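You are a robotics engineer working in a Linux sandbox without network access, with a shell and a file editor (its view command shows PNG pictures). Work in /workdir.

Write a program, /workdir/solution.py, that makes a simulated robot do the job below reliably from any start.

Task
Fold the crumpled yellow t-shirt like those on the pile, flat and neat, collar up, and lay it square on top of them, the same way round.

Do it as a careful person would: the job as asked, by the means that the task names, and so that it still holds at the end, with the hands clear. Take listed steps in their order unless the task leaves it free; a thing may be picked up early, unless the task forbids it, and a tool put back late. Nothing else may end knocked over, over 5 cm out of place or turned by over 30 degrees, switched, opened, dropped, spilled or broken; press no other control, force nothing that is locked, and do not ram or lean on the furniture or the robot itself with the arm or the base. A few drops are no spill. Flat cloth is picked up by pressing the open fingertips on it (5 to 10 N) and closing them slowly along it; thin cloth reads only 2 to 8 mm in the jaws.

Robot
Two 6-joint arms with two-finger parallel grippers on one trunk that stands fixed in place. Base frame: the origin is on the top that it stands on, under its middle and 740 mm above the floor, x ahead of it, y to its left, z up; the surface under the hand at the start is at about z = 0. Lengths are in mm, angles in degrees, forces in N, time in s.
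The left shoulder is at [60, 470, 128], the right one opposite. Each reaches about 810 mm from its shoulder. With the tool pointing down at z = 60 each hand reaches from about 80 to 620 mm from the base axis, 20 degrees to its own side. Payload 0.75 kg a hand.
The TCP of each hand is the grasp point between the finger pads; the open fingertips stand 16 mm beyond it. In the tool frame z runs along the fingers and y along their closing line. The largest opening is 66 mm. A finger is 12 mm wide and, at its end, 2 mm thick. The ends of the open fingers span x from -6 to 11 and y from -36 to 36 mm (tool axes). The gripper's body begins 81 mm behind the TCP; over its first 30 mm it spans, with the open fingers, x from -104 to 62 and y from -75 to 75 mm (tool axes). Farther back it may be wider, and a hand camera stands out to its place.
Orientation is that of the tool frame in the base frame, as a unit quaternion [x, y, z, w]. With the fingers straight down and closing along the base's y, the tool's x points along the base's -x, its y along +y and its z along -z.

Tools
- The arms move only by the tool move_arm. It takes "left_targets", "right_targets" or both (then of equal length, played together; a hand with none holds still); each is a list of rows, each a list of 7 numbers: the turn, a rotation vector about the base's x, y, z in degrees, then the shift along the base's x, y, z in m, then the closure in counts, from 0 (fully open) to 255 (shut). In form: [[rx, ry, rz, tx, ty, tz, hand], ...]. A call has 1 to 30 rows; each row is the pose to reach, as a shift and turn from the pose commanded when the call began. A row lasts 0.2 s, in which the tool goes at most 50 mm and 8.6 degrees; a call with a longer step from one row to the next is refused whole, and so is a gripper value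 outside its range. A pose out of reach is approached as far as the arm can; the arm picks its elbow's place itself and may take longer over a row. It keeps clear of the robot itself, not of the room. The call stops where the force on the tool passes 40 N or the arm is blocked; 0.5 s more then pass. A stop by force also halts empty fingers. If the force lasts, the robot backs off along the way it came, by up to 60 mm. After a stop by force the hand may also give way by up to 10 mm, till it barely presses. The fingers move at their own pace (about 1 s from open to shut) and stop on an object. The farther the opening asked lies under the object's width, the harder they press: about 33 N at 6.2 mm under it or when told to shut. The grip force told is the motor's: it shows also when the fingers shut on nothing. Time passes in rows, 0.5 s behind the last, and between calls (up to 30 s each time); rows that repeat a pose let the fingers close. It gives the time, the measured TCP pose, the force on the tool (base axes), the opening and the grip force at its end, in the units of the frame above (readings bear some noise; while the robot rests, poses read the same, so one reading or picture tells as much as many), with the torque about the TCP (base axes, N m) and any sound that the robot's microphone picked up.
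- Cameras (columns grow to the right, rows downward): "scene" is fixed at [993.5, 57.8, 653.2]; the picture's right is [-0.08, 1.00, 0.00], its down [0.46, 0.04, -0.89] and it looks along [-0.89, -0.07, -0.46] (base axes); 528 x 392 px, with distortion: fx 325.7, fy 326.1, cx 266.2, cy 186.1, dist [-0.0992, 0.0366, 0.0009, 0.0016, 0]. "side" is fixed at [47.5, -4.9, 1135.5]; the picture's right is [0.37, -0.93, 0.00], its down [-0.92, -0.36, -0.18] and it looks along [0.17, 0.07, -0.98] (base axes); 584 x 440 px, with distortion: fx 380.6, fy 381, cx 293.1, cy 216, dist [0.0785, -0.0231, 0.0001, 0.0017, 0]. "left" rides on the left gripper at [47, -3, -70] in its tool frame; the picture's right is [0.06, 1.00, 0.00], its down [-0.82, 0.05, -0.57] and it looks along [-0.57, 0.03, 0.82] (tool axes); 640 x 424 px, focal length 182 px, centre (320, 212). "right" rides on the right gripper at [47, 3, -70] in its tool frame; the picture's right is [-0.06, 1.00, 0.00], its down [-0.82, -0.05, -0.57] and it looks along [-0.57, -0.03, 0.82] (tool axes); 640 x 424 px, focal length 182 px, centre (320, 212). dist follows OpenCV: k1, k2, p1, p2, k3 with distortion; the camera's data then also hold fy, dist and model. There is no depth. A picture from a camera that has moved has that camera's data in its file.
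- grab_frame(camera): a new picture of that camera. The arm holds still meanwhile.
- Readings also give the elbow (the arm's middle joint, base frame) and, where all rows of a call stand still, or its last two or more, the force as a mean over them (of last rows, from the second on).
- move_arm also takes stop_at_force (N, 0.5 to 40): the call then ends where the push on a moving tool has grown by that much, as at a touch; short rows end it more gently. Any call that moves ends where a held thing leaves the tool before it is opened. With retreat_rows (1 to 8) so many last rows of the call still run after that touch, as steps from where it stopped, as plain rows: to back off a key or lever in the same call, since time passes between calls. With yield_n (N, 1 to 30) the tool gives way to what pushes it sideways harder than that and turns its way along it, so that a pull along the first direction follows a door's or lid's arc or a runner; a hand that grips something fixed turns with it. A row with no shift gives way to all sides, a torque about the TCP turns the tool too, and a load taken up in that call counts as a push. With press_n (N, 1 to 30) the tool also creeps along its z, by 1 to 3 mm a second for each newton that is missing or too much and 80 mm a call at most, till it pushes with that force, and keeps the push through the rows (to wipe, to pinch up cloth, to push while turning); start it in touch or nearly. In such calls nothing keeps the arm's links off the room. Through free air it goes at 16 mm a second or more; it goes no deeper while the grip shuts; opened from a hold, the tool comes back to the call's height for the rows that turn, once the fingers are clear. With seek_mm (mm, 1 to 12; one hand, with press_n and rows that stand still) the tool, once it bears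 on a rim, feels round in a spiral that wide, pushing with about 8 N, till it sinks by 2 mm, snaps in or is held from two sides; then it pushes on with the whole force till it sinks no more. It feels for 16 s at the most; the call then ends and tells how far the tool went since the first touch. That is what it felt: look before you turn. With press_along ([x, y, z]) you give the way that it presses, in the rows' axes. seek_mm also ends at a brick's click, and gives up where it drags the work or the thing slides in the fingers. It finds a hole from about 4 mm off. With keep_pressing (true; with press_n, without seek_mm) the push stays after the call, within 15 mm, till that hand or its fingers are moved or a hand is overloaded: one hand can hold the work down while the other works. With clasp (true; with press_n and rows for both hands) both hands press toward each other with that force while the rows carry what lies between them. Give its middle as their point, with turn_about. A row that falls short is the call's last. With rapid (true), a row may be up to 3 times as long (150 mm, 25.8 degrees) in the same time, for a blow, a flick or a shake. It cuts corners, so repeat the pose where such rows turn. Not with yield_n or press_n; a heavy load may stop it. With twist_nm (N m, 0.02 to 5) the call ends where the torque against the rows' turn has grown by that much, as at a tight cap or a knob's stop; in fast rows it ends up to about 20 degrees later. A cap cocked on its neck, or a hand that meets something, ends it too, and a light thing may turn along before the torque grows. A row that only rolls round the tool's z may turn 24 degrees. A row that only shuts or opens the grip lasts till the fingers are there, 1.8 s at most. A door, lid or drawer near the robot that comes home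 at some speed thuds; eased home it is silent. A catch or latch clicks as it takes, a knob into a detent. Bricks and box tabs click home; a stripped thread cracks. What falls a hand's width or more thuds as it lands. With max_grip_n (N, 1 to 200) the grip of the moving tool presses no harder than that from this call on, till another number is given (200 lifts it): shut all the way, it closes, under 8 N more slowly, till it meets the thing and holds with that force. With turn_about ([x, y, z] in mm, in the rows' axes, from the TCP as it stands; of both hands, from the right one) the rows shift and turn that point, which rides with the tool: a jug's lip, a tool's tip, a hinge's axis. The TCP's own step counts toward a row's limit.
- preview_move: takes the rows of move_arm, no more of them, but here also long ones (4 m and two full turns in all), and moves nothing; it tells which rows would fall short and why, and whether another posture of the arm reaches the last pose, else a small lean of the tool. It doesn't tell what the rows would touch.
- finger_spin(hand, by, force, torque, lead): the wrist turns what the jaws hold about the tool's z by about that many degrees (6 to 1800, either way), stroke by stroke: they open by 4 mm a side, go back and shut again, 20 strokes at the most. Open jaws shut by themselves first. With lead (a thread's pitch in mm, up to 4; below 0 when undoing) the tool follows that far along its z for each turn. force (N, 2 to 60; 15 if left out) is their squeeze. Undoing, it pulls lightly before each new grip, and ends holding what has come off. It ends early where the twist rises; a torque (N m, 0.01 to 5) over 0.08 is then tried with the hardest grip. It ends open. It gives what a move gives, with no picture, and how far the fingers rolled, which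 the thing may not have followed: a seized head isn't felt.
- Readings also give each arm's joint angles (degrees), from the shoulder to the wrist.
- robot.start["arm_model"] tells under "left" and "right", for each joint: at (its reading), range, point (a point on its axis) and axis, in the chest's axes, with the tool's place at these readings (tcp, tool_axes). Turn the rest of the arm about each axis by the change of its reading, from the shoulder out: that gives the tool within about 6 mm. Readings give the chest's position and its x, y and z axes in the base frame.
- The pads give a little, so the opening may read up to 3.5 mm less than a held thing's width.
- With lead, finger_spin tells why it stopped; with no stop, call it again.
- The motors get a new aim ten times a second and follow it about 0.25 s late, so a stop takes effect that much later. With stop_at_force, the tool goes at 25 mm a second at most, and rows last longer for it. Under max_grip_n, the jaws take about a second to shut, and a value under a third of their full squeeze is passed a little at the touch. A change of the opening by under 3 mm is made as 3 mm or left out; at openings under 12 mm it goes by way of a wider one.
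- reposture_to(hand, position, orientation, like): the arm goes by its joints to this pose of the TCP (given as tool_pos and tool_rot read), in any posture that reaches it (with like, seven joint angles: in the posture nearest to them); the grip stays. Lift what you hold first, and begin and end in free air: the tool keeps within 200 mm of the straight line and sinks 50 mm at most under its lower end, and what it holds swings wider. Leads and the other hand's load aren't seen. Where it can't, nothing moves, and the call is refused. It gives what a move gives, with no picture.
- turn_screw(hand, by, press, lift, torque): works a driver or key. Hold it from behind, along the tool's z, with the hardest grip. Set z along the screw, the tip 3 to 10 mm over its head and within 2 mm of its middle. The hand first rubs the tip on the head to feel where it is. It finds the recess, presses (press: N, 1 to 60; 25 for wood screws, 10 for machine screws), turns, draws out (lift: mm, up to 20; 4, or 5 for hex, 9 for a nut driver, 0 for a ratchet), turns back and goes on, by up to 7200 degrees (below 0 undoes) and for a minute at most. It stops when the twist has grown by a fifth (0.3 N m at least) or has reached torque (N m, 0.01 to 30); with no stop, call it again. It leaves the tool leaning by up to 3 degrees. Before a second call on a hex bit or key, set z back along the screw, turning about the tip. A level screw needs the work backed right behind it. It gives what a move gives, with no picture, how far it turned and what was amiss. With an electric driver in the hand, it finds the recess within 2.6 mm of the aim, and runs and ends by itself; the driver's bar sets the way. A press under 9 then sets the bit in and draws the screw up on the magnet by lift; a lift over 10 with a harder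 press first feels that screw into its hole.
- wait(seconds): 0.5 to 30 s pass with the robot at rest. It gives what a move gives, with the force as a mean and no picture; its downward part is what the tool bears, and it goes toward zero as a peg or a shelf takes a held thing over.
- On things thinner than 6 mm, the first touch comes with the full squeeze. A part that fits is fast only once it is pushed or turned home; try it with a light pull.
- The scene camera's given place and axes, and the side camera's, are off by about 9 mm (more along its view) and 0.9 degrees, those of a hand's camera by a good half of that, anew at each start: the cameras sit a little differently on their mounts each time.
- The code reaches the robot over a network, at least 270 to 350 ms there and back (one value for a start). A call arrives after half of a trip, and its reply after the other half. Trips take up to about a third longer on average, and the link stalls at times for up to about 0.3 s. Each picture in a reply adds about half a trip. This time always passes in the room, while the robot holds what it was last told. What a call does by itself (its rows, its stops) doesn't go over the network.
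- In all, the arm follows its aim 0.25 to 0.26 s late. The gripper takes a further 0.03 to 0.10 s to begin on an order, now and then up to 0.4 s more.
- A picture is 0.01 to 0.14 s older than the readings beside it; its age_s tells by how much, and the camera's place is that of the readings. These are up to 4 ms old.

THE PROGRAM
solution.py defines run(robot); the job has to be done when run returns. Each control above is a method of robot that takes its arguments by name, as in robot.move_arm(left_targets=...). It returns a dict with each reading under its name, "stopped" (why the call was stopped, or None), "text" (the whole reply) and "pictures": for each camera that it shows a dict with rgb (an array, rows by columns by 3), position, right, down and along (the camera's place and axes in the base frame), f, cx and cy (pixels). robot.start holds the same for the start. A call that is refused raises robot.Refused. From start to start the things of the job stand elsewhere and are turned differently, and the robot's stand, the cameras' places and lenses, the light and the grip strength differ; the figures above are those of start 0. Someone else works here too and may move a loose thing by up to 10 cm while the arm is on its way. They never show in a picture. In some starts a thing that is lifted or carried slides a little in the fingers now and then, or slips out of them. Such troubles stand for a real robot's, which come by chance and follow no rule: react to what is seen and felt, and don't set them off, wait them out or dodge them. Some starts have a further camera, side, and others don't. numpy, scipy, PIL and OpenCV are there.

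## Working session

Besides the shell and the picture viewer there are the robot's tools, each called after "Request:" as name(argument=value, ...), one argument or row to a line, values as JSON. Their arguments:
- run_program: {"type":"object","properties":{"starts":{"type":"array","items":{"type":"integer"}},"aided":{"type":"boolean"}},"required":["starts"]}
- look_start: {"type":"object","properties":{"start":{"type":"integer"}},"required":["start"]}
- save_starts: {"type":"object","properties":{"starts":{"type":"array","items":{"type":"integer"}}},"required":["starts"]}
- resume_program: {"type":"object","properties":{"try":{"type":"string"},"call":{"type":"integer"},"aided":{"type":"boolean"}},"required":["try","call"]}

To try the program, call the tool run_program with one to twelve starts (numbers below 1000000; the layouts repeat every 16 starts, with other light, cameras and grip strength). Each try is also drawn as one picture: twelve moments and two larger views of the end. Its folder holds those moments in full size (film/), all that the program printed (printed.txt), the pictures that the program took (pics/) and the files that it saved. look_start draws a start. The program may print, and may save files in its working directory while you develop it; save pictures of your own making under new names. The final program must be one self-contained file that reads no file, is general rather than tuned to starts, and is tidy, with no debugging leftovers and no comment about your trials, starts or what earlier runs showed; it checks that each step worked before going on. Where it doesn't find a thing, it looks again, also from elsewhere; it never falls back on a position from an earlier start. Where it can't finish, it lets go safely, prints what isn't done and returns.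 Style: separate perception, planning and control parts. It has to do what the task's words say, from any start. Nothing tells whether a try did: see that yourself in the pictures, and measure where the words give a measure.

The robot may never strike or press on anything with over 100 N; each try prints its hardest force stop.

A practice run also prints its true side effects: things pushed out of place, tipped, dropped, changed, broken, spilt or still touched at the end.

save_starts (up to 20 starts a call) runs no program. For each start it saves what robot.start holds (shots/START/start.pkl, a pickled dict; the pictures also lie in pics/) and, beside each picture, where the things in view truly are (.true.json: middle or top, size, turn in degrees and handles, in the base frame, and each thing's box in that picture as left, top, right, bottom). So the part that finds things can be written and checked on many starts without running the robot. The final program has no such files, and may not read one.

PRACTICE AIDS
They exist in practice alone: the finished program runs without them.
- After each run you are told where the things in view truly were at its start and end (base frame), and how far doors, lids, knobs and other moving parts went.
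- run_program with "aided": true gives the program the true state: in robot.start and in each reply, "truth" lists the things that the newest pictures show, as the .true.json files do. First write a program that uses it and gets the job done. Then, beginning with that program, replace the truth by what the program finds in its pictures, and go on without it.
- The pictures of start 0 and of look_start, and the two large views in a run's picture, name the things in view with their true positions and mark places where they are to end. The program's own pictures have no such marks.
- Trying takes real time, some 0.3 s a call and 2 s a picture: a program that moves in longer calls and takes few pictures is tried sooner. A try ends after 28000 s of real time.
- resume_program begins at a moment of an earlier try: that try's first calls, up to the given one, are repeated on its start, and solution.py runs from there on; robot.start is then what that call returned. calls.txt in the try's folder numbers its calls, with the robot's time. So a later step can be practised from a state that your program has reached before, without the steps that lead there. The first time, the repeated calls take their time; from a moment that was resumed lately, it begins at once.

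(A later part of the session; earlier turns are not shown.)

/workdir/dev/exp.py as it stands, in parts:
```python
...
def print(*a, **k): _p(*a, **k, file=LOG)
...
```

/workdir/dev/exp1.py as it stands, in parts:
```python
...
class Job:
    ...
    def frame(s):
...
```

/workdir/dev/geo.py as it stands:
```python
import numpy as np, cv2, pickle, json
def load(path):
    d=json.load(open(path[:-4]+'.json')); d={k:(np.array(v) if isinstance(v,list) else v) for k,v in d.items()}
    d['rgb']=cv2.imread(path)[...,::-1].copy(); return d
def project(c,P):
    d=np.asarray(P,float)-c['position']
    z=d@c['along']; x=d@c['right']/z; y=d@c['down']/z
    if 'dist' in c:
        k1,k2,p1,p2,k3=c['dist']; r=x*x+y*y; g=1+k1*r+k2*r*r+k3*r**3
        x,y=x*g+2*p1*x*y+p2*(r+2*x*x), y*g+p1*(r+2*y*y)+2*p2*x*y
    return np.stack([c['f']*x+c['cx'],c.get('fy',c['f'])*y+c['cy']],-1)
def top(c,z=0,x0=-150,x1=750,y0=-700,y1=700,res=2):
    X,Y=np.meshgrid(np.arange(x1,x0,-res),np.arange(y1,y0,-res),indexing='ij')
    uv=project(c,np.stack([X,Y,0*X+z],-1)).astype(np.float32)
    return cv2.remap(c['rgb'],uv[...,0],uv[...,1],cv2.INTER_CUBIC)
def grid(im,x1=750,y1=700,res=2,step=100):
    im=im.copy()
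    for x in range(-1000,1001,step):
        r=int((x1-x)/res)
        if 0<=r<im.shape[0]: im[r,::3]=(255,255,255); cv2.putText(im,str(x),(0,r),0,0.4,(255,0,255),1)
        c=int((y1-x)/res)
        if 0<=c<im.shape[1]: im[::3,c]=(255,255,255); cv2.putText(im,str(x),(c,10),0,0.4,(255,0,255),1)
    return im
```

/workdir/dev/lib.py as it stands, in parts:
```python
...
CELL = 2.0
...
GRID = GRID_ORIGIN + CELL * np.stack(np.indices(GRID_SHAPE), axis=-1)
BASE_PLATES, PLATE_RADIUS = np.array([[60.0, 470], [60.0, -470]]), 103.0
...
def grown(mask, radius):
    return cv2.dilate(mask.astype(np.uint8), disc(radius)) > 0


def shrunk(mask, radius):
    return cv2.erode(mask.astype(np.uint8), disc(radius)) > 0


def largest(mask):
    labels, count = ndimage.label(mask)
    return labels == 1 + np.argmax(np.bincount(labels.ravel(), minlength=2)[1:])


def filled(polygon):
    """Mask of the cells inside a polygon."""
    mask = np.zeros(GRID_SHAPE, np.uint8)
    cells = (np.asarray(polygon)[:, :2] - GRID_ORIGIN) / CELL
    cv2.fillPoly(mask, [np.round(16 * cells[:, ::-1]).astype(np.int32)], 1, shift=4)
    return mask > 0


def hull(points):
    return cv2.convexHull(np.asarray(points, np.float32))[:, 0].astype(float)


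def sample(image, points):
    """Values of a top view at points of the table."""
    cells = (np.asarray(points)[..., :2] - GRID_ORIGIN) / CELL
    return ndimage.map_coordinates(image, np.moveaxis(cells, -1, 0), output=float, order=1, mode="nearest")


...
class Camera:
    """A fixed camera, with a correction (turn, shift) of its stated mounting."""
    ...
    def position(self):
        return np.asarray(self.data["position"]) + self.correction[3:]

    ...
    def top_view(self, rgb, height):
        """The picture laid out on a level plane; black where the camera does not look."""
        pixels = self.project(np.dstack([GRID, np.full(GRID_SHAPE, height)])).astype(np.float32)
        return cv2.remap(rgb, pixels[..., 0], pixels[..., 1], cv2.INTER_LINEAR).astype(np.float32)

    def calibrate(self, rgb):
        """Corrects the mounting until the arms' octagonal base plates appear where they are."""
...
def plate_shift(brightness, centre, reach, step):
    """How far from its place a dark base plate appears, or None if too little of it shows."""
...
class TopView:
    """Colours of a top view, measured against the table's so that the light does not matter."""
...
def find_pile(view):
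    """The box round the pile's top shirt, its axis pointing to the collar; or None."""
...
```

Request:
run_program(
  starts=[17,999,0,12,15,18,20,27,29,32,35,888],
  aided=true,
)

```text
start 17: the program ran to its end; ended at 14 s after 12 calls; force stops 0; side effects: none; picture: runs/012_start17/film.png
truly, at the start (base frame, mm): yellow t-shirt middle [198.0, 61.0, 22.0], its own corners (two of the hem, then the upper outer ends) [[147.0, 39.0, 3.0], [203.0, 66.0, 2.0], [229.0, -2.0, 1.0], [158.0, 177.0, 2.0]], the middle of its top edge [245.0, 94.0, 2.0], 22% lying open; folded red t-shirt middle [135.0, -251.0, 52.0], turned -90.0 degrees; folded white t-shirt middle [143.0, -245.0, 31.0], turned -89.0 degrees; folded teal t-shirt middle [135.0, -253.0, 10.0], turned -91.0 degrees; orange middle [575.0, -170.0, 35.0], turned -90.0 degrees
truly, at the end (base frame, mm): yellow t-shirt middle [198.0, 61.0, 22.0], its own corners (two of the hem, then the upper outer ends) [[147.0, 39.0, 3.0], [203.0, 66.0, 2.0], [229.0, -2.0, 1.0], [158.0, 177.0, 2.0]], the middle of its top edge [245.0, 94.0, 2.0], 22% lying open; flat washing basket middle [485.0, -390.0, 38.0], turned 0.0 degrees; mug middle [565.0, 590.0, 48.0], turned 110.0 degrees; folded red t-shirt middle [135.0, -251.0, 52.0], turned -90.0 degrees; folded white t-shirt middle [143.0, -245.0, 31.0], turned -89.0 degrees; folded teal t-shirt middle [135.0, -253.0, 10.0], turned -91.0 degrees
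[ 175. -251.  300.    0.    0.    0.   66.] [-1. -3.  5.]
[ 175. -251.  370.    0.    0.    5.   66.] [-0. -0.  6.]
[ 200. -230.  450.    0.   10.   20.   66.] [ 1. -1.  6.]
[ 150. -251.  340.    0.  -15.    5.   66.] [2. 2. 7.]

start 999: the program ran to its end; ended at 15 s after 12 calls; force stops 0; side effects: none; picture: runs/012_start999/film.png
truly, at the start (base frame, mm): yellow t-shirt middle [106.0, 149.0, 22.0], its own corners (two of the hem, then the upper outer ends) [[52.0, 139.0, 3.0], [112.0, 153.0, 2.0], [123.0, 81.0, 1.0], [92.0, 271.0, 2.0]], the middle of its top edge [159.0, 171.0, 2.0], 22% lying open; folded red t-shirt middle [135.0, -251.0, 52.0], turned -90.0 degrees; folded white t-shirt middle [143.0, -245.0, 31.0], turned -89.0 degrees; folded teal t-shirt middle [135.0, -253.0, 10.0], turned -91.0 degrees; mug middle [565.0, 590.0, 48.0], turned 110.0 degrees; orange middle [575.0, -170.0, 35.0], turned -90.0 degrees
truly, at the end (base frame, mm): yellow t-shirt middle [106.0, 149.0, 22.0], its own corners (two of the hem, then the upper outer ends) [[52.0, 139.0, 3.0], [112.0, 153.0, 2.0], [123.0, 81.0, 1.0], [92.0, 271.0, 2.0]], the middle of its top edge [159.0, 171.0, 2.0], 22% lying open; flat washing basket middle [485.0, -390.0, 38.0], turned 0.0 degrees; mug middle [565.0, 590.0, 48.0], turned 110.0 degrees; folded red t-shirt middle [135.0, -251.0, 52.0], turned -90.0 degrees; folded white t-shirt middle [143.0, -245.0, 31.0], turned -89.0 degrees; folded teal t-shirt middle [135.0, -253.0, 10.0], turned -91.0 degrees
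[ 175. -251.  300.    0.    0.    0.   66.] [-3.  1.  5.]
[ 175. -251.  370.    0.    0.    5.   66.] [-1.  2.  6.]
[ 200. -230.  450.    0.   10.   20.   66.] [0. 0. 8.]
[ 150. -251.  340.    0.  -15.    5.   66.] [2. 3. 9.]

start 0: the program ran to its end; ended at 12 s after 12 calls; force stops 0; side effects: none; picture: runs/012_start0/film.png
truly, at the start (base frame, mm): yellow t-shirt middle [162.0, 74.0, 22.0], its own corners (two of the hem, then the upper outer ends) [[109.0, 58.0, 3.0], [167.0, 79.0, 2.0], [186.0, 8.0, 1.0], [135.0, 194.0, 2.0]], the middle of its top edge [213.0, 102.0, 2.0], 22% lying open; flat washing basket middle [485.0, -390.0, 38.0], turned 0.0 degrees; folded red t-shirt middle [135.0, -251.0, 52.0], turned -90.0 degrees; mug middle [565.0, 590.0, 48.0], turned 110.0 degrees; folded white t-shirt middle [143.0, -245.0, 31.0], turned -89.0 degrees; orange middle [575.0, -170.0, 35.0], turned -90.0 degrees; folded teal t-shirt middle [135.0, -253.0, 10.0], turned -91.0 degrees
truly, at the end (base frame, mm): yellow t-shirt middle [162.0, 74.0, 22.0], its own corners (two of the hem, then the upper outer ends) [[109.0, 58.0, 3.0], [167.0, 79.0, 2.0], [186.0, 8.0, 1.0], [135.0, 194.0, 2.0]], the middle of its top edge [213.0, 102.0, 2.0], 22% lying open; flat washing basket middle [485.0, -390.0, 38.0], turned 0.0 degrees; mug middle [565.0, 590.0, 48.0], turned 110.0 degrees; folded red t-shirt middle [135.0, -251.0, 52.0], turned -90.0 degrees; folded white t-shirt middle [143.0, -245.0, 31.0], turned -89.0 degrees; folded teal t-shirt middle [135.0, -253.0, 10.0], turned -91.0 degrees
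[ 175. -251.  300.    0.    0.    0.   66.] [-0.  1.  3.]
[ 175. -251.  370.    0.    0.    5.   66.] [ 1.  0. -0.]
[ 200. -230.  450.    0.   10.   20.   66.] [3. 2. 0.]
[ 150. -251.  340.    0.  -15.    5.   66.] [2. 4. 3.]

start 12: the program ran to its end; ended at 13 s after 12 calls; force stops 0; side effects: none; picture: runs/012_start12/film.png
truly, at the start (base frame, mm): yellow t-shirt middle [122.0, 145.0, 22.0], its own corners (two of the hem, then the upper outer ends) [[72.0, 121.0, 3.0], [126.0, 151.0, 2.0], [156.0, 83.0, 1.0], [76.0, 259.0, 2.0]], the middle of its top edge [167.0, 181.0, 2.0], 22% lying open; flat washing basket middle [485.0, -390.0, 38.0], turned 0.0 degrees; folded red t-shirt middle [135.0, -251.0, 52.0], turned -90.0 degrees; folded white t-shirt middle [143.0, -245.0, 31.0], turned -89.0 degrees; orange middle [575.0, -170.0, 35.0], turned -90.0 degrees; folded teal t-shirt middle [135.0, -253.0, 10.0], turned -91.0 degrees; mug middle [565.0, 590.0, 48.0], turned 110.0 degrees
truly, at the end (base frame, mm): yellow t-shirt middle [122.0, 145.0, 22.0], its own corners (two of the hem, then the upper outer ends) [[72.0, 121.0, 3.0], [126.0, 151.0, 2.0], [156.0, 83.0, 1.0], [76.0, 259.0, 2.0]], the middle of its top edge [167.0, 181.0, 2.0], 22% lying open; flat washing basket middle [485.0, -390.0, 38.0], turned 0.0 degrees; mug middle [565.0, 590.0, 48.0], turned 110.0 degrees; folded red t-shirt middle [135.0, -251.0, 52.0], turned -90.0 degrees; folded white t-shirt middle [143.0, -245.0, 31.0], turned -89.0 degrees; folded teal t-shirt middle [135.0, -253.0, 10.0], turned -91.0 degrees
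[ 175. -251.  300.    0.    0.    0.   66.] [ 1. -0.  1.]
[ 175. -251.  370.    0.    0.    5.   66.] [ 2.  1. -0.]
[ 200. -230.  450.    0.   10.   20.   66.] [ 1.  1. -0.]
[ 150. -251.  340.    0.  -15.    5.   66.] [2. 4. 2.]

start 15: the program ran to its end; ended at 13 s after 12 calls; force stops 0; side effects: none; picture: runs/012_start15/film.png
truly, at the start (base frame, mm): yellow t-shirt middle [150.0, 142.0, 22.0], its own corners (two of the hem, then the upper outer ends) [[95.0, 130.0, 3.0], [155.0, 146.0, 2.0], [168.0, 74.0, 1.0], [131.0, 263.0, 2.0]], the middle of its top edge [202.0, 166.0, 2.0], 22% lying open; folded red t-shirt middle [135.0, -251.0, 52.0], turned -90.0 degrees; folded white t-shirt middle [143.0, -245.0, 31.0], turned -89.0 degrees; folded teal t-shirt middle [135.0, -253.0, 10.0], turned -91.0 degrees; orange middle [575.0, -170.0, 35.0], turned -90.0 degrees; mug middle [565.0, 590.0, 48.0], turned 110.0 degrees
truly, at the end (base frame, mm): yellow t-shirt middle [150.0, 142.0, 22.0], its own corners (two of the hem, then the upper outer ends) [[95.0, 130.0, 3.0], [155.0, 146.0, 2.0], [168.0, 74.0, 1.0], [131.0, 263.0, 2.0]], the middle of its top edge [202.0, 166.0, 2.0], 22% lying open; flat washing basket middle [485.0, -390.0, 38.0], turned 0.0 degrees; mug middle [565.0, 590.0, 48.0], turned 110.0 degrees; folded red t-shirt middle [135.0, -251.0, 52.0], turned -90.0 degrees; folded white t-shirt middle [143.0, -245.0, 31.0], turned -89.0 degrees; folded teal t-shirt middle [135.0, -253.0, 10.0], turned -91.0 degrees
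[ 175. -251.  300.    0.    0.    0.   66.] [-2. -4.  6.]
[ 175. -251.  370.    0.    0.    5.   66.] [ 0. -1.  6.]
[ 200. -230.  450.    0.   10.   20.   66.] [ 0. -1.  6.]
[ 150. -251.  340.    0.  -15.    5.   66.] [3. 2. 7.]

start 18: the program ran to its end; ended at 12 s after 12 calls; force stops 0; side effects: none; picture: runs/012_start18/film.png
truly, at the start (base frame, mm): yellow t-shirt middle [161.0, 77.0, 22.0], its own corners (two of the hem, then the upper outer ends) [[105.0, 74.0, 3.0], [167.0, 81.0, 2.0], [168.0, 7.0, 1.0], [162.0, 200.0, 2.0]], the middle of its top edge [216.0, 93.0, 2.0], 22% lying open; flat washing basket middle [485.0, -390.0, 38.0], turned 0.0 degrees; folded red t-shirt middle [135.0, -251.0, 52.0], turned -90.0 degrees; folded white t-shirt middle [143.0, -245.0, 31.0], turned -89.0 degrees; orange middle [575.0, -170.0, 35.0], turned -90.0 degrees; folded teal t-shirt middle [135.0, -253.0, 10.0], turned -91.0 degrees
truly, at the end (base frame, mm): yellow t-shirt middle [161.0, 77.0, 22.0], its own corners (two of the hem, then the upper outer ends) [[105.0, 74.0, 3.0], [167.0, 81.0, 2.0], [168.0, 7.0, 1.0], [162.0, 200.0, 2.0]], the middle of its top edge [216.0, 93.0, 2.0], 22% lying open; flat washing basket middle [485.0, -390.0, 38.0], turned 0.0 degrees; mug middle [565.0, 590.0, 48.0], turned 110.0 degrees; folded red t-shirt middle [135.0, -251.0, 52.0], turned -90.0 degrees; folded white t-shirt middle [143.0, -245.0, 31.0], turned -89.0 degrees; folded teal t-shirt middle [135.0, -253.0, 10.0], turned -91.0 degrees
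[ 175. -251.  300.    0.    0.    0.   66.] [-1. -3. -2.]
[ 175. -251.  370.    0.    0.    5.   66.] [ 0. -0. -1.]
[ 200. -230.  450.    0.   10.   20.   66.] [-0.  0. -2.]
[ 150. -251.  340.    0.  -15.    5.   66.] [1. 4. 1.]

start 20: the program ran to its end; ended at 12 s after 12 calls; force stops 0; side effects: none; picture: runs/012_start20/film.png
truly, at the start (base frame, mm): yellow t-shirt middle [217.0, 75.0, 22.0], its own corners (two of the hem, then the upper outer ends) [[162.0, 74.0, 3.0], [224.0, 79.0, 2.0], [223.0, 5.0, 1.0], [224.0, 198.0, 2.0]], the middle of its top edge [274.0, 89.0, 2.0], 22% lying open; flat washing basket middle [485.0, -390.0, 38.0], turned 0.0 degrees; folded red t-shirt middle [135.0, -251.0, 52.0], turned -90.0 degrees; folded white t-shirt middle [143.0, -245.0, 31.0], turned -89.0 degrees; orange middle [575.0, -170.0, 35.0], turned -90.0 degrees; folded teal t-shirt middle [135.0, -253.0, 10.0], turned -91.0 degrees
truly, at the end (base frame, mm): yellow t-shirt middle [217.0, 75.0, 22.0], its own corners (two of the hem, then the upper outer ends) [[162.0, 74.0, 3.0], [224.0, 79.0, 2.0], [223.0, 5.0, 1.0], [224.0, 198.0, 2.0]], the middle of its top edge [274.0, 89.0, 2.0], 22% lying open; flat washing basket middle [485.0, -390.0, 38.0], turned 0.0 degrees; mug middle [565.0, 590.0, 48.0], turned 110.0 degrees; folded red t-shirt middle [135.0, -251.0, 52.0], turned -90.0 degrees; folded white t-shirt middle [143.0, -245.0, 31.0], turned -89.0 degrees; folded teal t-shirt middle [135.0, -253.0, 10.0], turned -91.0 degrees
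[ 175. -251.  300.    0.    0.    0.   66.] [-1. -3. -1.]
[ 175. -251.  370.    0.    0.    5.   66.] [-0. -2. -1.]
[ 200. -230.  450.    0.   10.   20.   66.] [-1.  1.  0.]
[ 150. -251.  340.    0.  -15.    5.   66.] [2. 6. 4.]

start 27: the program ran to its end; ended at 13 s after 12 calls; force stops 0; side effects: none; picture: runs/012_start27/film.png
truly, at the start (base frame, mm): yellow t-shirt middle [204.0, 130.0, 22.0], its own corners (two of the hem, then the upper outer ends) [[151.0, 112.0, 3.0], [208.0, 135.0, 2.0], [229.0, 64.0, 1.0], [173.0, 249.0, 2.0]], the middle of its top edge [253.0, 159.0, 2.0], 22% lying open; folded red t-shirt middle [135.0, -251.0, 52.0], turned -90.0 degrees; folded white t-shirt middle [143.0, -245.0, 31.0], turned -89.0 degrees; mug middle [565.0, 590.0, 48.0], turned 110.0 degrees; folded teal t-shirt middle [135.0, -253.0, 10.0], turned -91.0 degrees; orange middle [575.0, -170.0, 35.0], turned -90.0 degrees
truly, at the end (base frame, mm): yellow t-shirt middle [204.0, 130.0, 22.0], its own corners (two of the hem, then the upper outer ends) [[151.0, 112.0, 3.0], [208.0, 135.0, 2.0], [229.0, 64.0, 1.0], [173.0, 249.0, 2.0]], the middle of its top edge [253.0, 159.0, 2.0], 22% lying open; flat washing basket middle [485.0, -390.0, 38.0], turned 0.0 degrees; mug middle [565.0, 590.0, 48.0], turned 110.0 degrees; folded red t-shirt middle [135.0, -251.0, 52.0], turned -90.0 degrees; folded white t-shirt middle [143.0, -245.0, 31.0], turned -89.0 degrees; folded teal t-shirt middle [135.0, -253.0, 10.0], turned -91.0 degrees
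[ 175. -251.  300.    0.    0.    0.   66.] [ 0. -3.  8.]
[ 175. -251.  370.    0.    0.    5.   66.] [-1. -1.  7.]
[ 200. -230.  450.    0.   10.   20.   66.] [ 0. -2.  6.]
[ 150. -251.  340.    0.  -15.    5.   66.] [3. 1. 7.]

start 29: the program ran to its end; ended at 13 s after 12 calls; force stops 0; side effects: none; picture: runs/012_start29/film.png
truly, at the start (base frame, mm): yellow t-shirt middle [133.0, 158.0, 22.0], its own corners (two of the hem, then the upper outer ends) [[86.0, 128.0, 3.0], [136.0, 164.0, 2.0], [174.0, 101.0, 1.0], [74.0, 266.0, 2.0]], the middle of its top edge [174.0, 199.0, 2.0], 22% lying open; flat washing basket middle [485.0, -390.0, 38.0], turned 0.0 degrees; folded red t-shirt middle [135.0, -251.0, 52.0], turned -90.0 degrees; folded white t-shirt middle [143.0, -245.0, 31.0], turned -89.0 degrees; orange middle [575.0, -170.0, 35.0], turned -90.0 degrees; mug middle [565.0, 590.0, 48.0], turned 110.0 degrees; folded teal t-shirt middle [135.0, -253.0, 10.0], turned -91.0 degrees
truly, at the end (base frame, mm): yellow t-shirt middle [133.0, 158.0, 22.0], its own corners (two of the hem, then the upper outer ends) [[86.0, 128.0, 3.0], [136.0, 164.0, 2.0], [174.0, 101.0, 1.0], [74.0, 266.0, 2.0]], the middle of its top edge [174.0, 199.0, 2.0], 22% lying open; flat washing basket middle [485.0, -390.0, 38.0], turned 0.0 degrees; mug middle [565.0, 590.0, 48.0], turned 110.0 degrees; folded red t-shirt middle [135.0, -251.0, 52.0], turned -90.0 degrees; folded white t-shirt middle [143.0, -245.0, 31.0], turned -89.0 degrees; folded teal t-shirt middle [135.0, -253.0, 10.0], turned -91.0 degrees
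[ 175. -251.  300.    0.    0.    0.   66.] [ 1. -1. -0.]
[ 175. -251.  370.    0.    0.    5.   66.] [ 2.  1. -0.]
[ 200. -230.  450.    0.   10.   20.   66.] [2. 1. 1.]
[ 150. -251.  340.    0.  -15.    5.   66.] [4. 4. 1.]

start 32: the program ran to its end; ended at 12 s after 12 calls; force stops 0; side effects: none; picture: runs/012_start32/film.png
truly, at the start (base frame, mm): yellow t-shirt middle [162.0, 74.0, 22.0], its own corners (two of the hem, then the upper outer ends) [[109.0, 58.0, 3.0], [167.0, 79.0, 2.0], [186.0, 8.0, 1.0], [135.0, 194.0, 2.0]], the middle of its top edge [213.0, 102.0, 2.0], 22% lying open; flat washing basket middle [485.0, -390.0, 38.0], turned 0.0 degrees; mug middle [565.0, 590.0, 48.0], turned 110.0 degrees; folded red t-shirt middle [135.0, -251.0, 52.0], turned -90.0 degrees; folded white t-shirt middle [143.0, -245.0, 31.0], turned -89.0 degrees; orange middle [575.0, -170.0, 35.0], turned -90.0 degrees; folded teal t-shirt middle [135.0, -253.0, 10.0], turned -91.0 degrees
truly, at the end (base frame, mm): yellow t-shirt middle [162.0, 74.0, 22.0], its own corners (two of the hem, then the upper outer ends) [[109.0, 58.0, 3.0], [167.0, 79.0, 2.0], [186.0, 8.0, 1.0], [135.0, 194.0, 2.0]], the middle of its top edge [213.0, 102.0, 2.0], 22% lying open; flat washing basket middle [485.0, -390.0, 38.0], turned 0.0 degrees; mug middle [565.0, 590.0, 48.0], turned 110.0 degrees; folded red t-shirt middle [135.0, -251.0, 52.0], turned -90.0 degrees; folded white t-shirt middle [143.0, -245.0, 31.0], turned -89.0 degrees; folded teal t-shirt middle [135.0, -253.0, 10.0], turned -91.0 degrees
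[ 175. -251.  300.    0.    0.    0.   66.] [ 0. -2. -3.]
[ 175. -251.  370.    0.    0.    5.   66.] [ 1. -1. -2.]
[ 200. -230.  450.    0.   10.   20.   66.] [ 2.  2. -2.]
[ 150. -251.  340.    0.  -15.    5.   66.] [1. 4. 2.]

start 35: the program ran to its end; ended at 12 s after 12 calls; force stops 0; side effects: none; picture: runs/012_start35/film.png
truly, at the start (base frame, mm): yellow t-shirt middle [145.0, 144.0, 22.0], its own corners (two of the hem, then the upper outer ends) [[89.0, 143.0, 3.0], [151.0, 148.0, 2.0], [150.0, 74.0, 1.0], [150.0, 267.0, 2.0]], the middle of its top edge [201.0, 158.0, 2.0], 22% lying open; flat washing basket middle [485.0, -390.0, 38.0], turned 0.0 degrees; folded red t-shirt middle [135.0, -251.0, 52.0], turned -90.0 degrees; folded white t-shirt middle [143.0, -245.0, 31.0], turned -89.0 degrees; orange middle [575.0, -170.0, 35.0], turned -90.0 degrees; mug middle [565.0, 590.0, 48.0], turned 110.0 degrees; folded teal t-shirt middle [135.0, -253.0, 10.0], turned -91.0 degrees
truly, at the end (base frame, mm): yellow t-shirt middle [145.0, 144.0, 22.0], its own corners (two of the hem, then the upper outer ends) [[89.0, 143.0, 3.0], [151.0, 148.0, 2.0], [150.0, 74.0, 1.0], [150.0, 267.0, 2.0]], the middle of its top edge [201.0, 158.0, 2.0], 22% lying open; flat washing basket middle [485.0, -390.0, 38.0], turned 0.0 degrees; mug middle [565.0, 590.0, 48.0], turned 110.0 degrees; folded red t-shirt middle [135.0, -251.0, 52.0], turned -90.0 degrees; folded white t-shirt middle [143.0, -245.0, 31.0], turned -89.0 degrees; folded teal t-shirt middle [135.0, -253.0, 10.0], turned -91.0 degrees
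[ 175. -251.  300.    0.    0.    0.   66.] [-1. -3. -2.]
[ 175. -251.  370.    0.    0.    5.   66.] [ 0. -0. -0.]
[ 200. -230.  450.    0.   10.   20.   66.] [-1.  0.  1.]
[ 150. -251.  340.    0.  -15.    5.   66.] [3. 3. 2.]

start 888: the program ran to its end; ended at 13 s after 12 calls; force stops 0; side effects: none; picture: runs/012_start888/film.png
truly, at the start (base frame, mm): yellow t-shirt middle [178.0, 84.0, 22.0], its own corners (two of the hem, then the upper outer ends) [[140.0, 44.0, 3.0], [180.0, 91.0, 2.0], [232.0, 39.0, 1.0], [95.0, 175.0, 2.0]], the middle of its top edge [208.0, 134.0, 2.0], 22% lying open; flat washing basket middle [485.0, -390.0, 38.0], turned 0.0 degrees; folded red t-shirt middle [135.0, -251.0, 52.0], turned -90.0 degrees; folded white t-shirt middle [143.0, -245.0, 31.0], turned -89.0 degrees; orange middle [575.0, -170.0, 35.0], turned -90.0 degrees; folded teal t-shirt middle [135.0, -253.0, 10.0], turned -91.0 degrees
truly, at the end (base frame, mm): yellow t-shirt middle [178.0, 84.0, 22.0], its own corners (two of the hem, then the upper outer ends) [[140.0, 44.0, 3.0], [180.0, 91.0, 2.0], [232.0, 39.0, 1.0], [95.0, 175.0, 2.0]], the middle of its top edge [208.0, 134.0, 2.0], 22% lying open; flat washing basket middle [485.0, -390.0, 38.0], turned 0.0 degrees; mug middle [565.0, 590.0, 48.0], turned 110.0 degrees; folded red t-shirt middle [135.0, -251.0, 52.0], turned -90.0 degrees; folded white t-shirt middle [143.0, -245.0, 31.0], turned -89.0 degrees; folded teal t-shirt middle [135.0, -253.0, 10.0], turned -91.0 degrees
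[ 175. -251.  300.    0.    0.    0.   66.] [-1. -4. -3.]
[ 175. -251.  370.    0.    0.    5.   66.] [-0.  1.  0.]
[ 200. -230.  450.    0.   10.   20.   66.] [ 2.  1. -1.]
[ 150. -251.  340.    0.  -15.    5.   66.] [5. 6. 3.]
```

```bash
cd /workdir && ls runs/012_start17/pics; python3 - <<'EOF'
import sys,glob; sys.path.insert(0,'/workdir/dev')
import geo
from lib import *
ims=[]
for s in (17,0):
    fs=sorted(glob.glob(f'runs/012_start{s}/pics/*_right.png'))[-4:]
    ims.append(np.hstack([cv2.resize(geo.load(f)['rgb'],(400,265),interpolation=cv2.INTER_AREA) for f in fs]))
    row=[]
    for f in fs[:3]+[sorted(glob.glob(f'runs/012_start{s}/pics/*_side.png'))[-1]]:
        p=geo.load(f); row.append(cv2.resize(geo.grid(geo.top(p,60,-50,300,-430,-80,0.875),300,-80,0.875,50),(400,400)))
    ims.append(np.hstack(row))
cv2.imwrite('view/a.png',np.vstack(ims)[...,::-1])
EOF
```

```text
000_left.json
000_left.png
000_right.json
000_right.png
000_scene.json
000_scene.png
000_side.json
000_side.png
002_side.json
002_side.png
003_scene.json
003_scene.png
005_right.json
005_right.png
007_right.json
007_right.png
010_right.json
010_right.png
012_right.json
012_right.png
```

View /workdir/view/a.png

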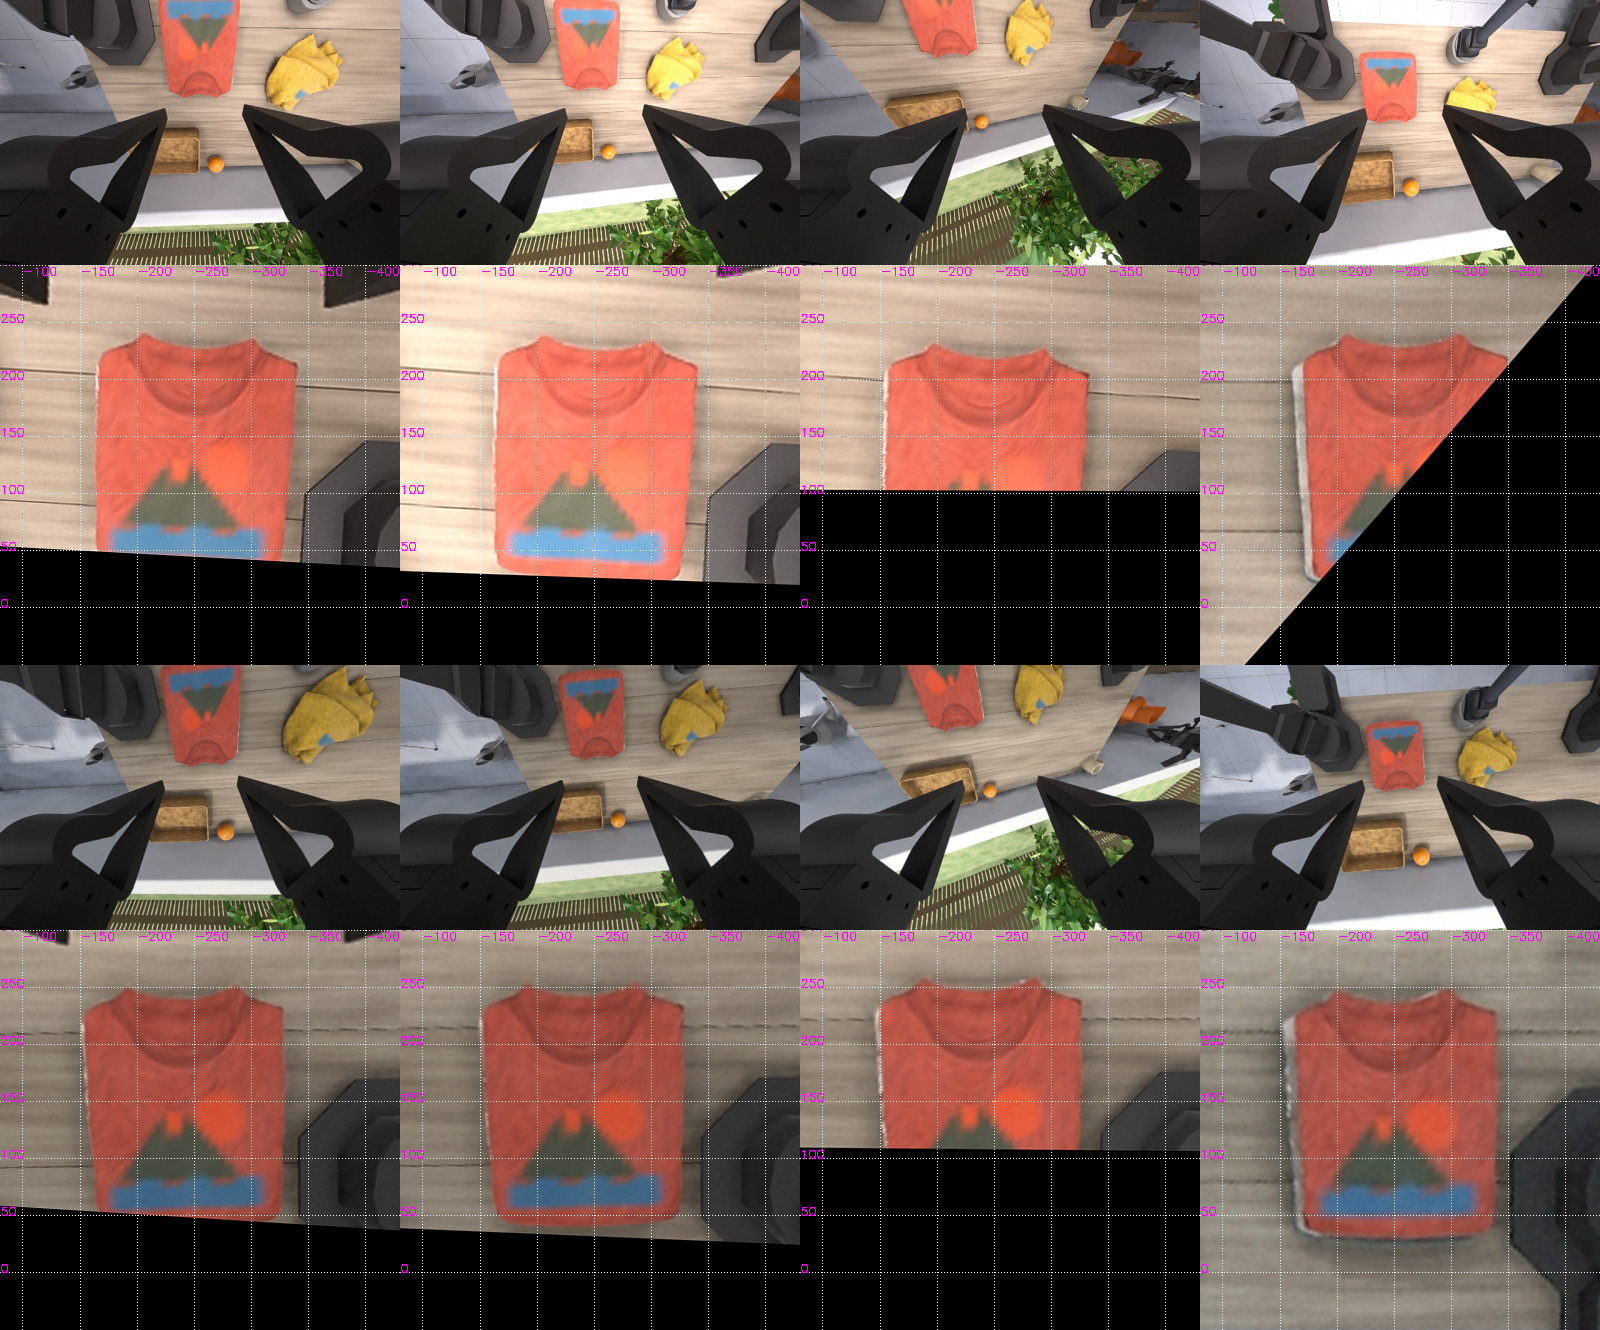

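```bash
cd /workdir && cat > dev/treg.py <<'EOF'
import sys,glob,time; sys.path.insert(0,'/workdir/dev')
import geo
from lib import *
np.set_printoptions(precision=1, suppress=True, linewidth=220)
def red_shirt(view):
    return view.red & grown(largest(shrunk(view.red, 4)), 12)
def align(far_cam, far_rgb, near_cam, near_rgb):
    far, near = TopView(far_cam, far_rgb, 0.), TopView(near_cam, near_rgb, 0.)
    red = red_shirt(far); edge = GRID[(red ^ shrunk(red, 2) | red ^ grown(red, 2)) & shrunk(far.seen, 8)]; edge = np.c_[edge, 0*edge[:, 0]]
    red = red_shirt(near); distance = CELL*(ndimage.distance_transform_edt(~red)-ndimage.distance_transform_edt(red))
    eye, lens = far_cam.position(), near_cam.position()
    def misfit(p):
        rays = Rotation.from_rotvec(p[:3], degrees=True).inv().apply(eye+(edge-eye)*(1-p[3]/eye[2])-lens)
        return np.r_[sample(distance, lens-rays*lens[2]/rays[:, 2:])+p[4], p[:3]/4, p[4]]
    r = least_squares(misfit, [0, 0, 0, 0., 0], x_scale=[1, 1, 1, 10, 1], diff_step=None)
    r = least_squares(misfit, r.x, loss='soft_l1', f_scale=2, x_scale=[1, 1, 1, 10, 1])
    return r.x, np.median(np.abs(r.fun))
for src in ('side','scene'):
  for d in sorted(glob.glob('runs/012_start*')):
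    p=geo.load(sorted(glob.glob(d+f'/pics/*_{src}.png'))[-1]); cam=Camera(p); cam.calibrate(p['rgb'])
    q=geo.load(sorted(glob.glob(d+'/pics/*_right.png'))[-1]); hc=Camera(q); t=time.time()
    try: x,m=align(cam,p['rgb'],hc,q['rgb'])
    except Exception as e: print(d,e); continue
    hc.correction[:3]=x[:3]; pile=find_pile(TopView(hc,q['rgb'],x[3])); ps=find_pile(TopView(cam,p['rgb'],x[3]))
    print(src,d[9:].ljust(9),x,round(m,1),*[(b.frame.origin,round(b.frame.axis,1),b.size) if b else None for b in (pile,ps)],round(time.time()-t,1))
EOF
python3 dev/treg.py
```

```text
side start0    [-1.9  1.3 -0.1 40.3 -0.4] 2.0 (array([ 134.8, -255.3]), np.float64(1.1), array([183.6, 222.4])) (array([ 134.6, -254.8]), np.float64(1.0), array([181.2, 222.6])) 0.3
side start12   [-1.3 -2.4 -1.6 53.6 -1.3] 1.8 (array([ 134.1, -253. ]), np.float64(1.3), array([180.3, 217.6])) (array([ 133.3, -253.5]), np.float64(2.1), array([181.1, 219.6])) 0.3
side start15   [-3.1 -0.4  1.7 63.5 -1.8] 1.9 (array([ 130.7, -246.5]), np.float64(1.9), array([178.1, 214.7])) (array([ 129.8, -246.7]), np.float64(1.7), array([179.3, 216.7])) 0.3
side start17   [ -2.3  -1.3   3.6 -18.4   3.9] 1.2 (array([ 140.1, -275.4]), np.float64(1.0), array([209.4, 253.7])) None 0.3
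side start18   [ 2.6 -0.1  4.2 47.7 -0.4] 1.9 (array([ 133.9, -253.2]), np.float64(1.4), array([181.1, 220.2])) (array([ 133.8, -253.1]), np.float64(1.4), array([180.5, 220.5])) 0.3
side start20   [ 1.4  1.  -3.5 42.  -1.4] 1.6 (array([ 136.1, -252.6]), np.float64(0.8), array([181. , 217.7])) (array([ 135.7, -252.2]), np.float64(1.0), array([181.9, 220.8])) 0.3
side start27   [-1.8 -0.7 -2.  50.9 -1. ] 1.7 (array([ 134.7, -253.4]), np.float64(1.5), array([179.8, 218.7])) (array([ 134.3, -253.7]), np.float64(1.4), array([181.8, 221.2])) 0.3
side start29   [-2.8 -2.2 -3.3 42.9 -0.4] 1.9 (array([ 135.1, -256.7]), np.float64(1.0), array([180.9, 219.7])) (array([ 134.9, -256.6]), np.float64(1.3), array([181.4, 222.2])) 0.3
side start32   [-0.9  1.  -0.1 51.8 -1.1] 1.8 (array([ 134.2, -252.2]), np.float64(1.4), array([179.1, 217.4])) (array([ 134.5, -252.8]), np.float64(1.2), array([180.3, 219.1])) 0.3
side start35   [-1.3 -0.4 -1.2 62.2 -1.2] 1.8 (array([ 132.5, -250.5]), np.float64(0.9), array([177.3, 214.6])) (array([ 131.8, -250.3]), np.float64(1.3), array([177.8, 216.6])) 0.3
side start888  [-2.4 -2.3 -5.8 73.7 -0.8] 1.9 (array([ 132.1, -249.1]), np.float64(1.3), array([177.2, 213.7])) (array([ 131.7, -249.2]), np.float64(1.4), array([176.9, 216.7])) 0.3
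side start999  [ 1.2  1.7  0.9 54.6  0.3] 2.1 (array([ 129.1, -252.3]), np.float64(0.5), array([181.5, 219.7])) (array([ 129.2, -251.5]), np.float64(0.5), array([179.6, 219.6])) 0.3
scene start0    [-0.4 -3.7 -0.3 72.5 -6.8] 2.5 (array([ 168.4, -244.8]), np.float64(1.3), array([169.8, 205.2])) None 0.3
scene start12   [-2.  -4.8 -2.6 66.4 -5.2] 1.8 (array([ 151. , -258.1]), np.float64(0.2), array([173.9, 212. ])) (array([ 152.9, -258.3]), np.float64(0.2), array([182.2, 212.2])) 0.3
scene start15   [ 7.4 -2.6  8.6 48.9  6.1] 14.8 (array([ 138.9, -167.5]), np.float64(9.2), array([192.7, 229.2])) None 0.3
scene start17   [-1.5  1.6  3.8 28.1 -3.7] 1.4 (array([ 115.7, -267.8]), np.float64(1.2), array([186.7, 228.6])) None 0.2
scene start18   [-6.4 -0.3 -2.1 43.3  6.3] 14.5 (array([ 132.9, -319.5]), np.float64(-5.2), array([189.8, 226.5])) None 0.3
scene start20   [ 1.5  0.  -3.3 58.9 -5.2] 1.5 (array([ 142.4, -251.1]), np.float64(1.2), array([172.9, 209.3])) (array([ 144.3, -251.5]), np.float64(0.9), array([179.1, 215.3])) 0.3
scene start27   [-2.2 -0.6 -1.7 51.3 -4.9] 1.7 (array([ 132.9, -256.9]), np.float64(1.5), array([180.2, 218.3])) (array([ 136.8, -257.8]), np.float64(1.7), array([189.4, 215. ])) 0.3
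scene start29   [-2.1 -2.6 -4.1 54.7 -4.9] 1.7 (array([ 138. , -251.7]), np.float64(0.8), array([175.4, 213.8])) (array([ 140.8, -252. ]), np.float64(0.2), array([185.6, 216. ])) 0.3
scene start32   [-0.4 -1.4 -0.6 63.4 -5.8] 2.3 (array([ 151.1, -249.1]), np.float64(0.8), array([175.9, 211.7])) (array([ 153.3, -249.4]), np.float64(1.7), array([182.7, 211.6])) 0.3
scene start35   [-0.9 -2.5 -1.6 59.6 -5.6] 2.2 (array([ 147.1, -248.3]), np.float64(1.2), array([178.6, 215.7])) None 0.3
scene start888  [ 4.8 -8.1 -7.8 92.1  0.5] 3.6 (array([ 175. , -204.1]), np.float64(0.1), array([174., 208.])) None 0.3
scene start999  [ 0.9  1.3  2.6 53.5 -2.2] 3.0 (array([ 132.7, -254.1]), np.float64(2.5), array([181.1, 218.9])) (array([ 130.5, -255.4]), np.float64(2.8), array([192. , 219.8])) 0.3
```

```bash
cd /workdir && cat > dev/treg.py <<'EOF'
import sys,glob,time; sys.path.insert(0,'/workdir/dev')
import geo
from lib import *
np.set_printoptions(precision=1, suppress=True, linewidth=220)
def red_shirt(view):
    return view.red & grown(largest(shrunk(view.red, 4)), 12)
def signed(mask): return CELL*(ndimage.distance_transform_edt(~mask)-ndimage.distance_transform_edt(mask))
def align(far_cam, far_rgb, near_cam, near_rgb, plates):
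    far, near = TopView(far_cam, far_rgb, 0.), TopView(near_cam, near_rgb, 0.)
    red = red_shirt(far); edge = GRID[(np.abs(signed(red)) <= CELL) & shrunk(far.seen, 8)]; edge = np.c_[edge, 0*edge[:, 0]]
    distance = cv2.GaussianBlur(signed(red_shirt(near)), (0, 0), 1)
    eye, lens = far_cam.position(), near_cam.position()
    def misfit(p):
        rays = Rotation.from_rotvec(p[:3], degrees=True).inv().apply(eye+(edge-eye)*(1-p[3]/eye[2])-lens)
        return np.r_[sample(distance, lens-rays*lens[2]/rays[:, 2:]), p[:3]]
    r = least_squares(misfit, [0, 0, 0, 0.], x_scale=[1, 1, 1, 10])
    r = least_squares(misfit, r.x, loss='soft_l1', f_scale=2, x_scale=[1, 1, 1, 10])
    return r.x, np.median(np.abs(r.fun))
def band(cam,rgb,z=50.):
    v=TopView(cam,rgb,z); b=largest(shrunk(v.blue&filled(hull(GRID[red_shirt(v)])),2)); return GRID[b]
for d in sorted(glob.glob('runs/012_start*')):
    p=geo.load(sorted(glob.glob(d+f'/pics/*_side.png'))[-1]); cam=Camera(p); cam.calibrate(p['rgb']); out=[]
    for k in (-1,-3,-4):
        q=geo.load(sorted(glob.glob(d+'/pics/*_right.png'))[k]); hc=Camera(q)
        x,m=align(cam,p['rgb'],hc,q['rgb'],False); out.append(x[3])
        if k==-1:
            hc.correction[:3]=x[:3]; pile=find_pile(TopView(hc,q['rgb'],x[3]))
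            br=hc.top_view(q['rgb'],4.).mean(2); sh=[plate_shift(br,c,40,1.) for c in BASE_PLATES]; X=x
    print(d[9:].ljust(9),X,np.array(out),pile.frame.origin,round(pile.frame.axis,1),pile.size,sh)
EOF
python3 dev/treg.py
```

```text
start0    [-1.9  1.3 -0.1 39.1] [39.1 40.1 40.2] [ 134.7 -255.2] 0.9 [183.8 222.4] [array([  4., -36.]), array([ 1., -2.])]
start12   [-1.6 -2.6 -1.5 48.7] [48.7 24.3 -7. ] [ 135.7 -255. ] 1.3 [181.  220.6] [array([-4., -6.]), array([ 3., -3.])]
start15   [-3.9 -0.8  1.7 55.4] [55.4 49.2 30.9] [ 132.8 -251.5] 1.8 [180.4 218.6] [array([-12., -15.]), array([ 3., -3.])]
start17   [-0.7 -0.9  3.6 35.3] [35.3 28.1 37.1] [ 135.6 -260.9] 1.0 [184.6 224.7] [array([-11., -17.]), array([  2., -10.])]
start18   [ 2.5 -0.1  4.3 46. ] [46.  42.3 39.2] [ 133.9 -253.8] 1.1 [182.6 220.4] [array([ -2., -11.]), array([ 2., -1.])]
start20   [ 1.4  0.8 -3.5 36.5] [36.5 38.1 38.4] [ 138.1 -252. ] 1.1 [182.8 221.6] [array([ 6., -7.]), array([3., 3.])]
start27   [-2.  -0.8 -2.  46.5] [46.5 43.6 32. ] [ 135.  -254.8] 1.0 [181.  221.7] [array([-2., -3.]), array([ 3., -4.])]
start29   [-2.9 -2.3 -3.3 41.2] [41.2 30.3 -5.6] [ 135.6 -256.9] 1.2 [181.1 220.8] [array([ -1., -13.]), array([ 2., -3.])]
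start32   [-1.1  0.9  0.1 47.1] [47.1 46.8 45. ] [ 135.6 -253.7] 1.0 [182.6 220.7] [array([ -3., -26.]), array([ 4., -2.])]
start35   [-1.4 -0.6 -1.3 57.8] [57.8 54.2 32.2] [ 133.7 -251.1] 1.2 [180.  216.8] [array([-4., -1.]), array([1., 0.])]
start888  [-2.4 -2.4 -5.8 71.1] [ 71.1  43.5 -13.1] [ 132.5 -249.7] 1.0 [178.9 216.9] [None, array([-2.,  1.])]
start999  [ 1.2  1.7  1.1 56. ] [56.  58.  56.4] [ 128.7 -251.8] 1.1 [179.3 218.6] [array([-3., -7.]), array([-5., -1.])]
```

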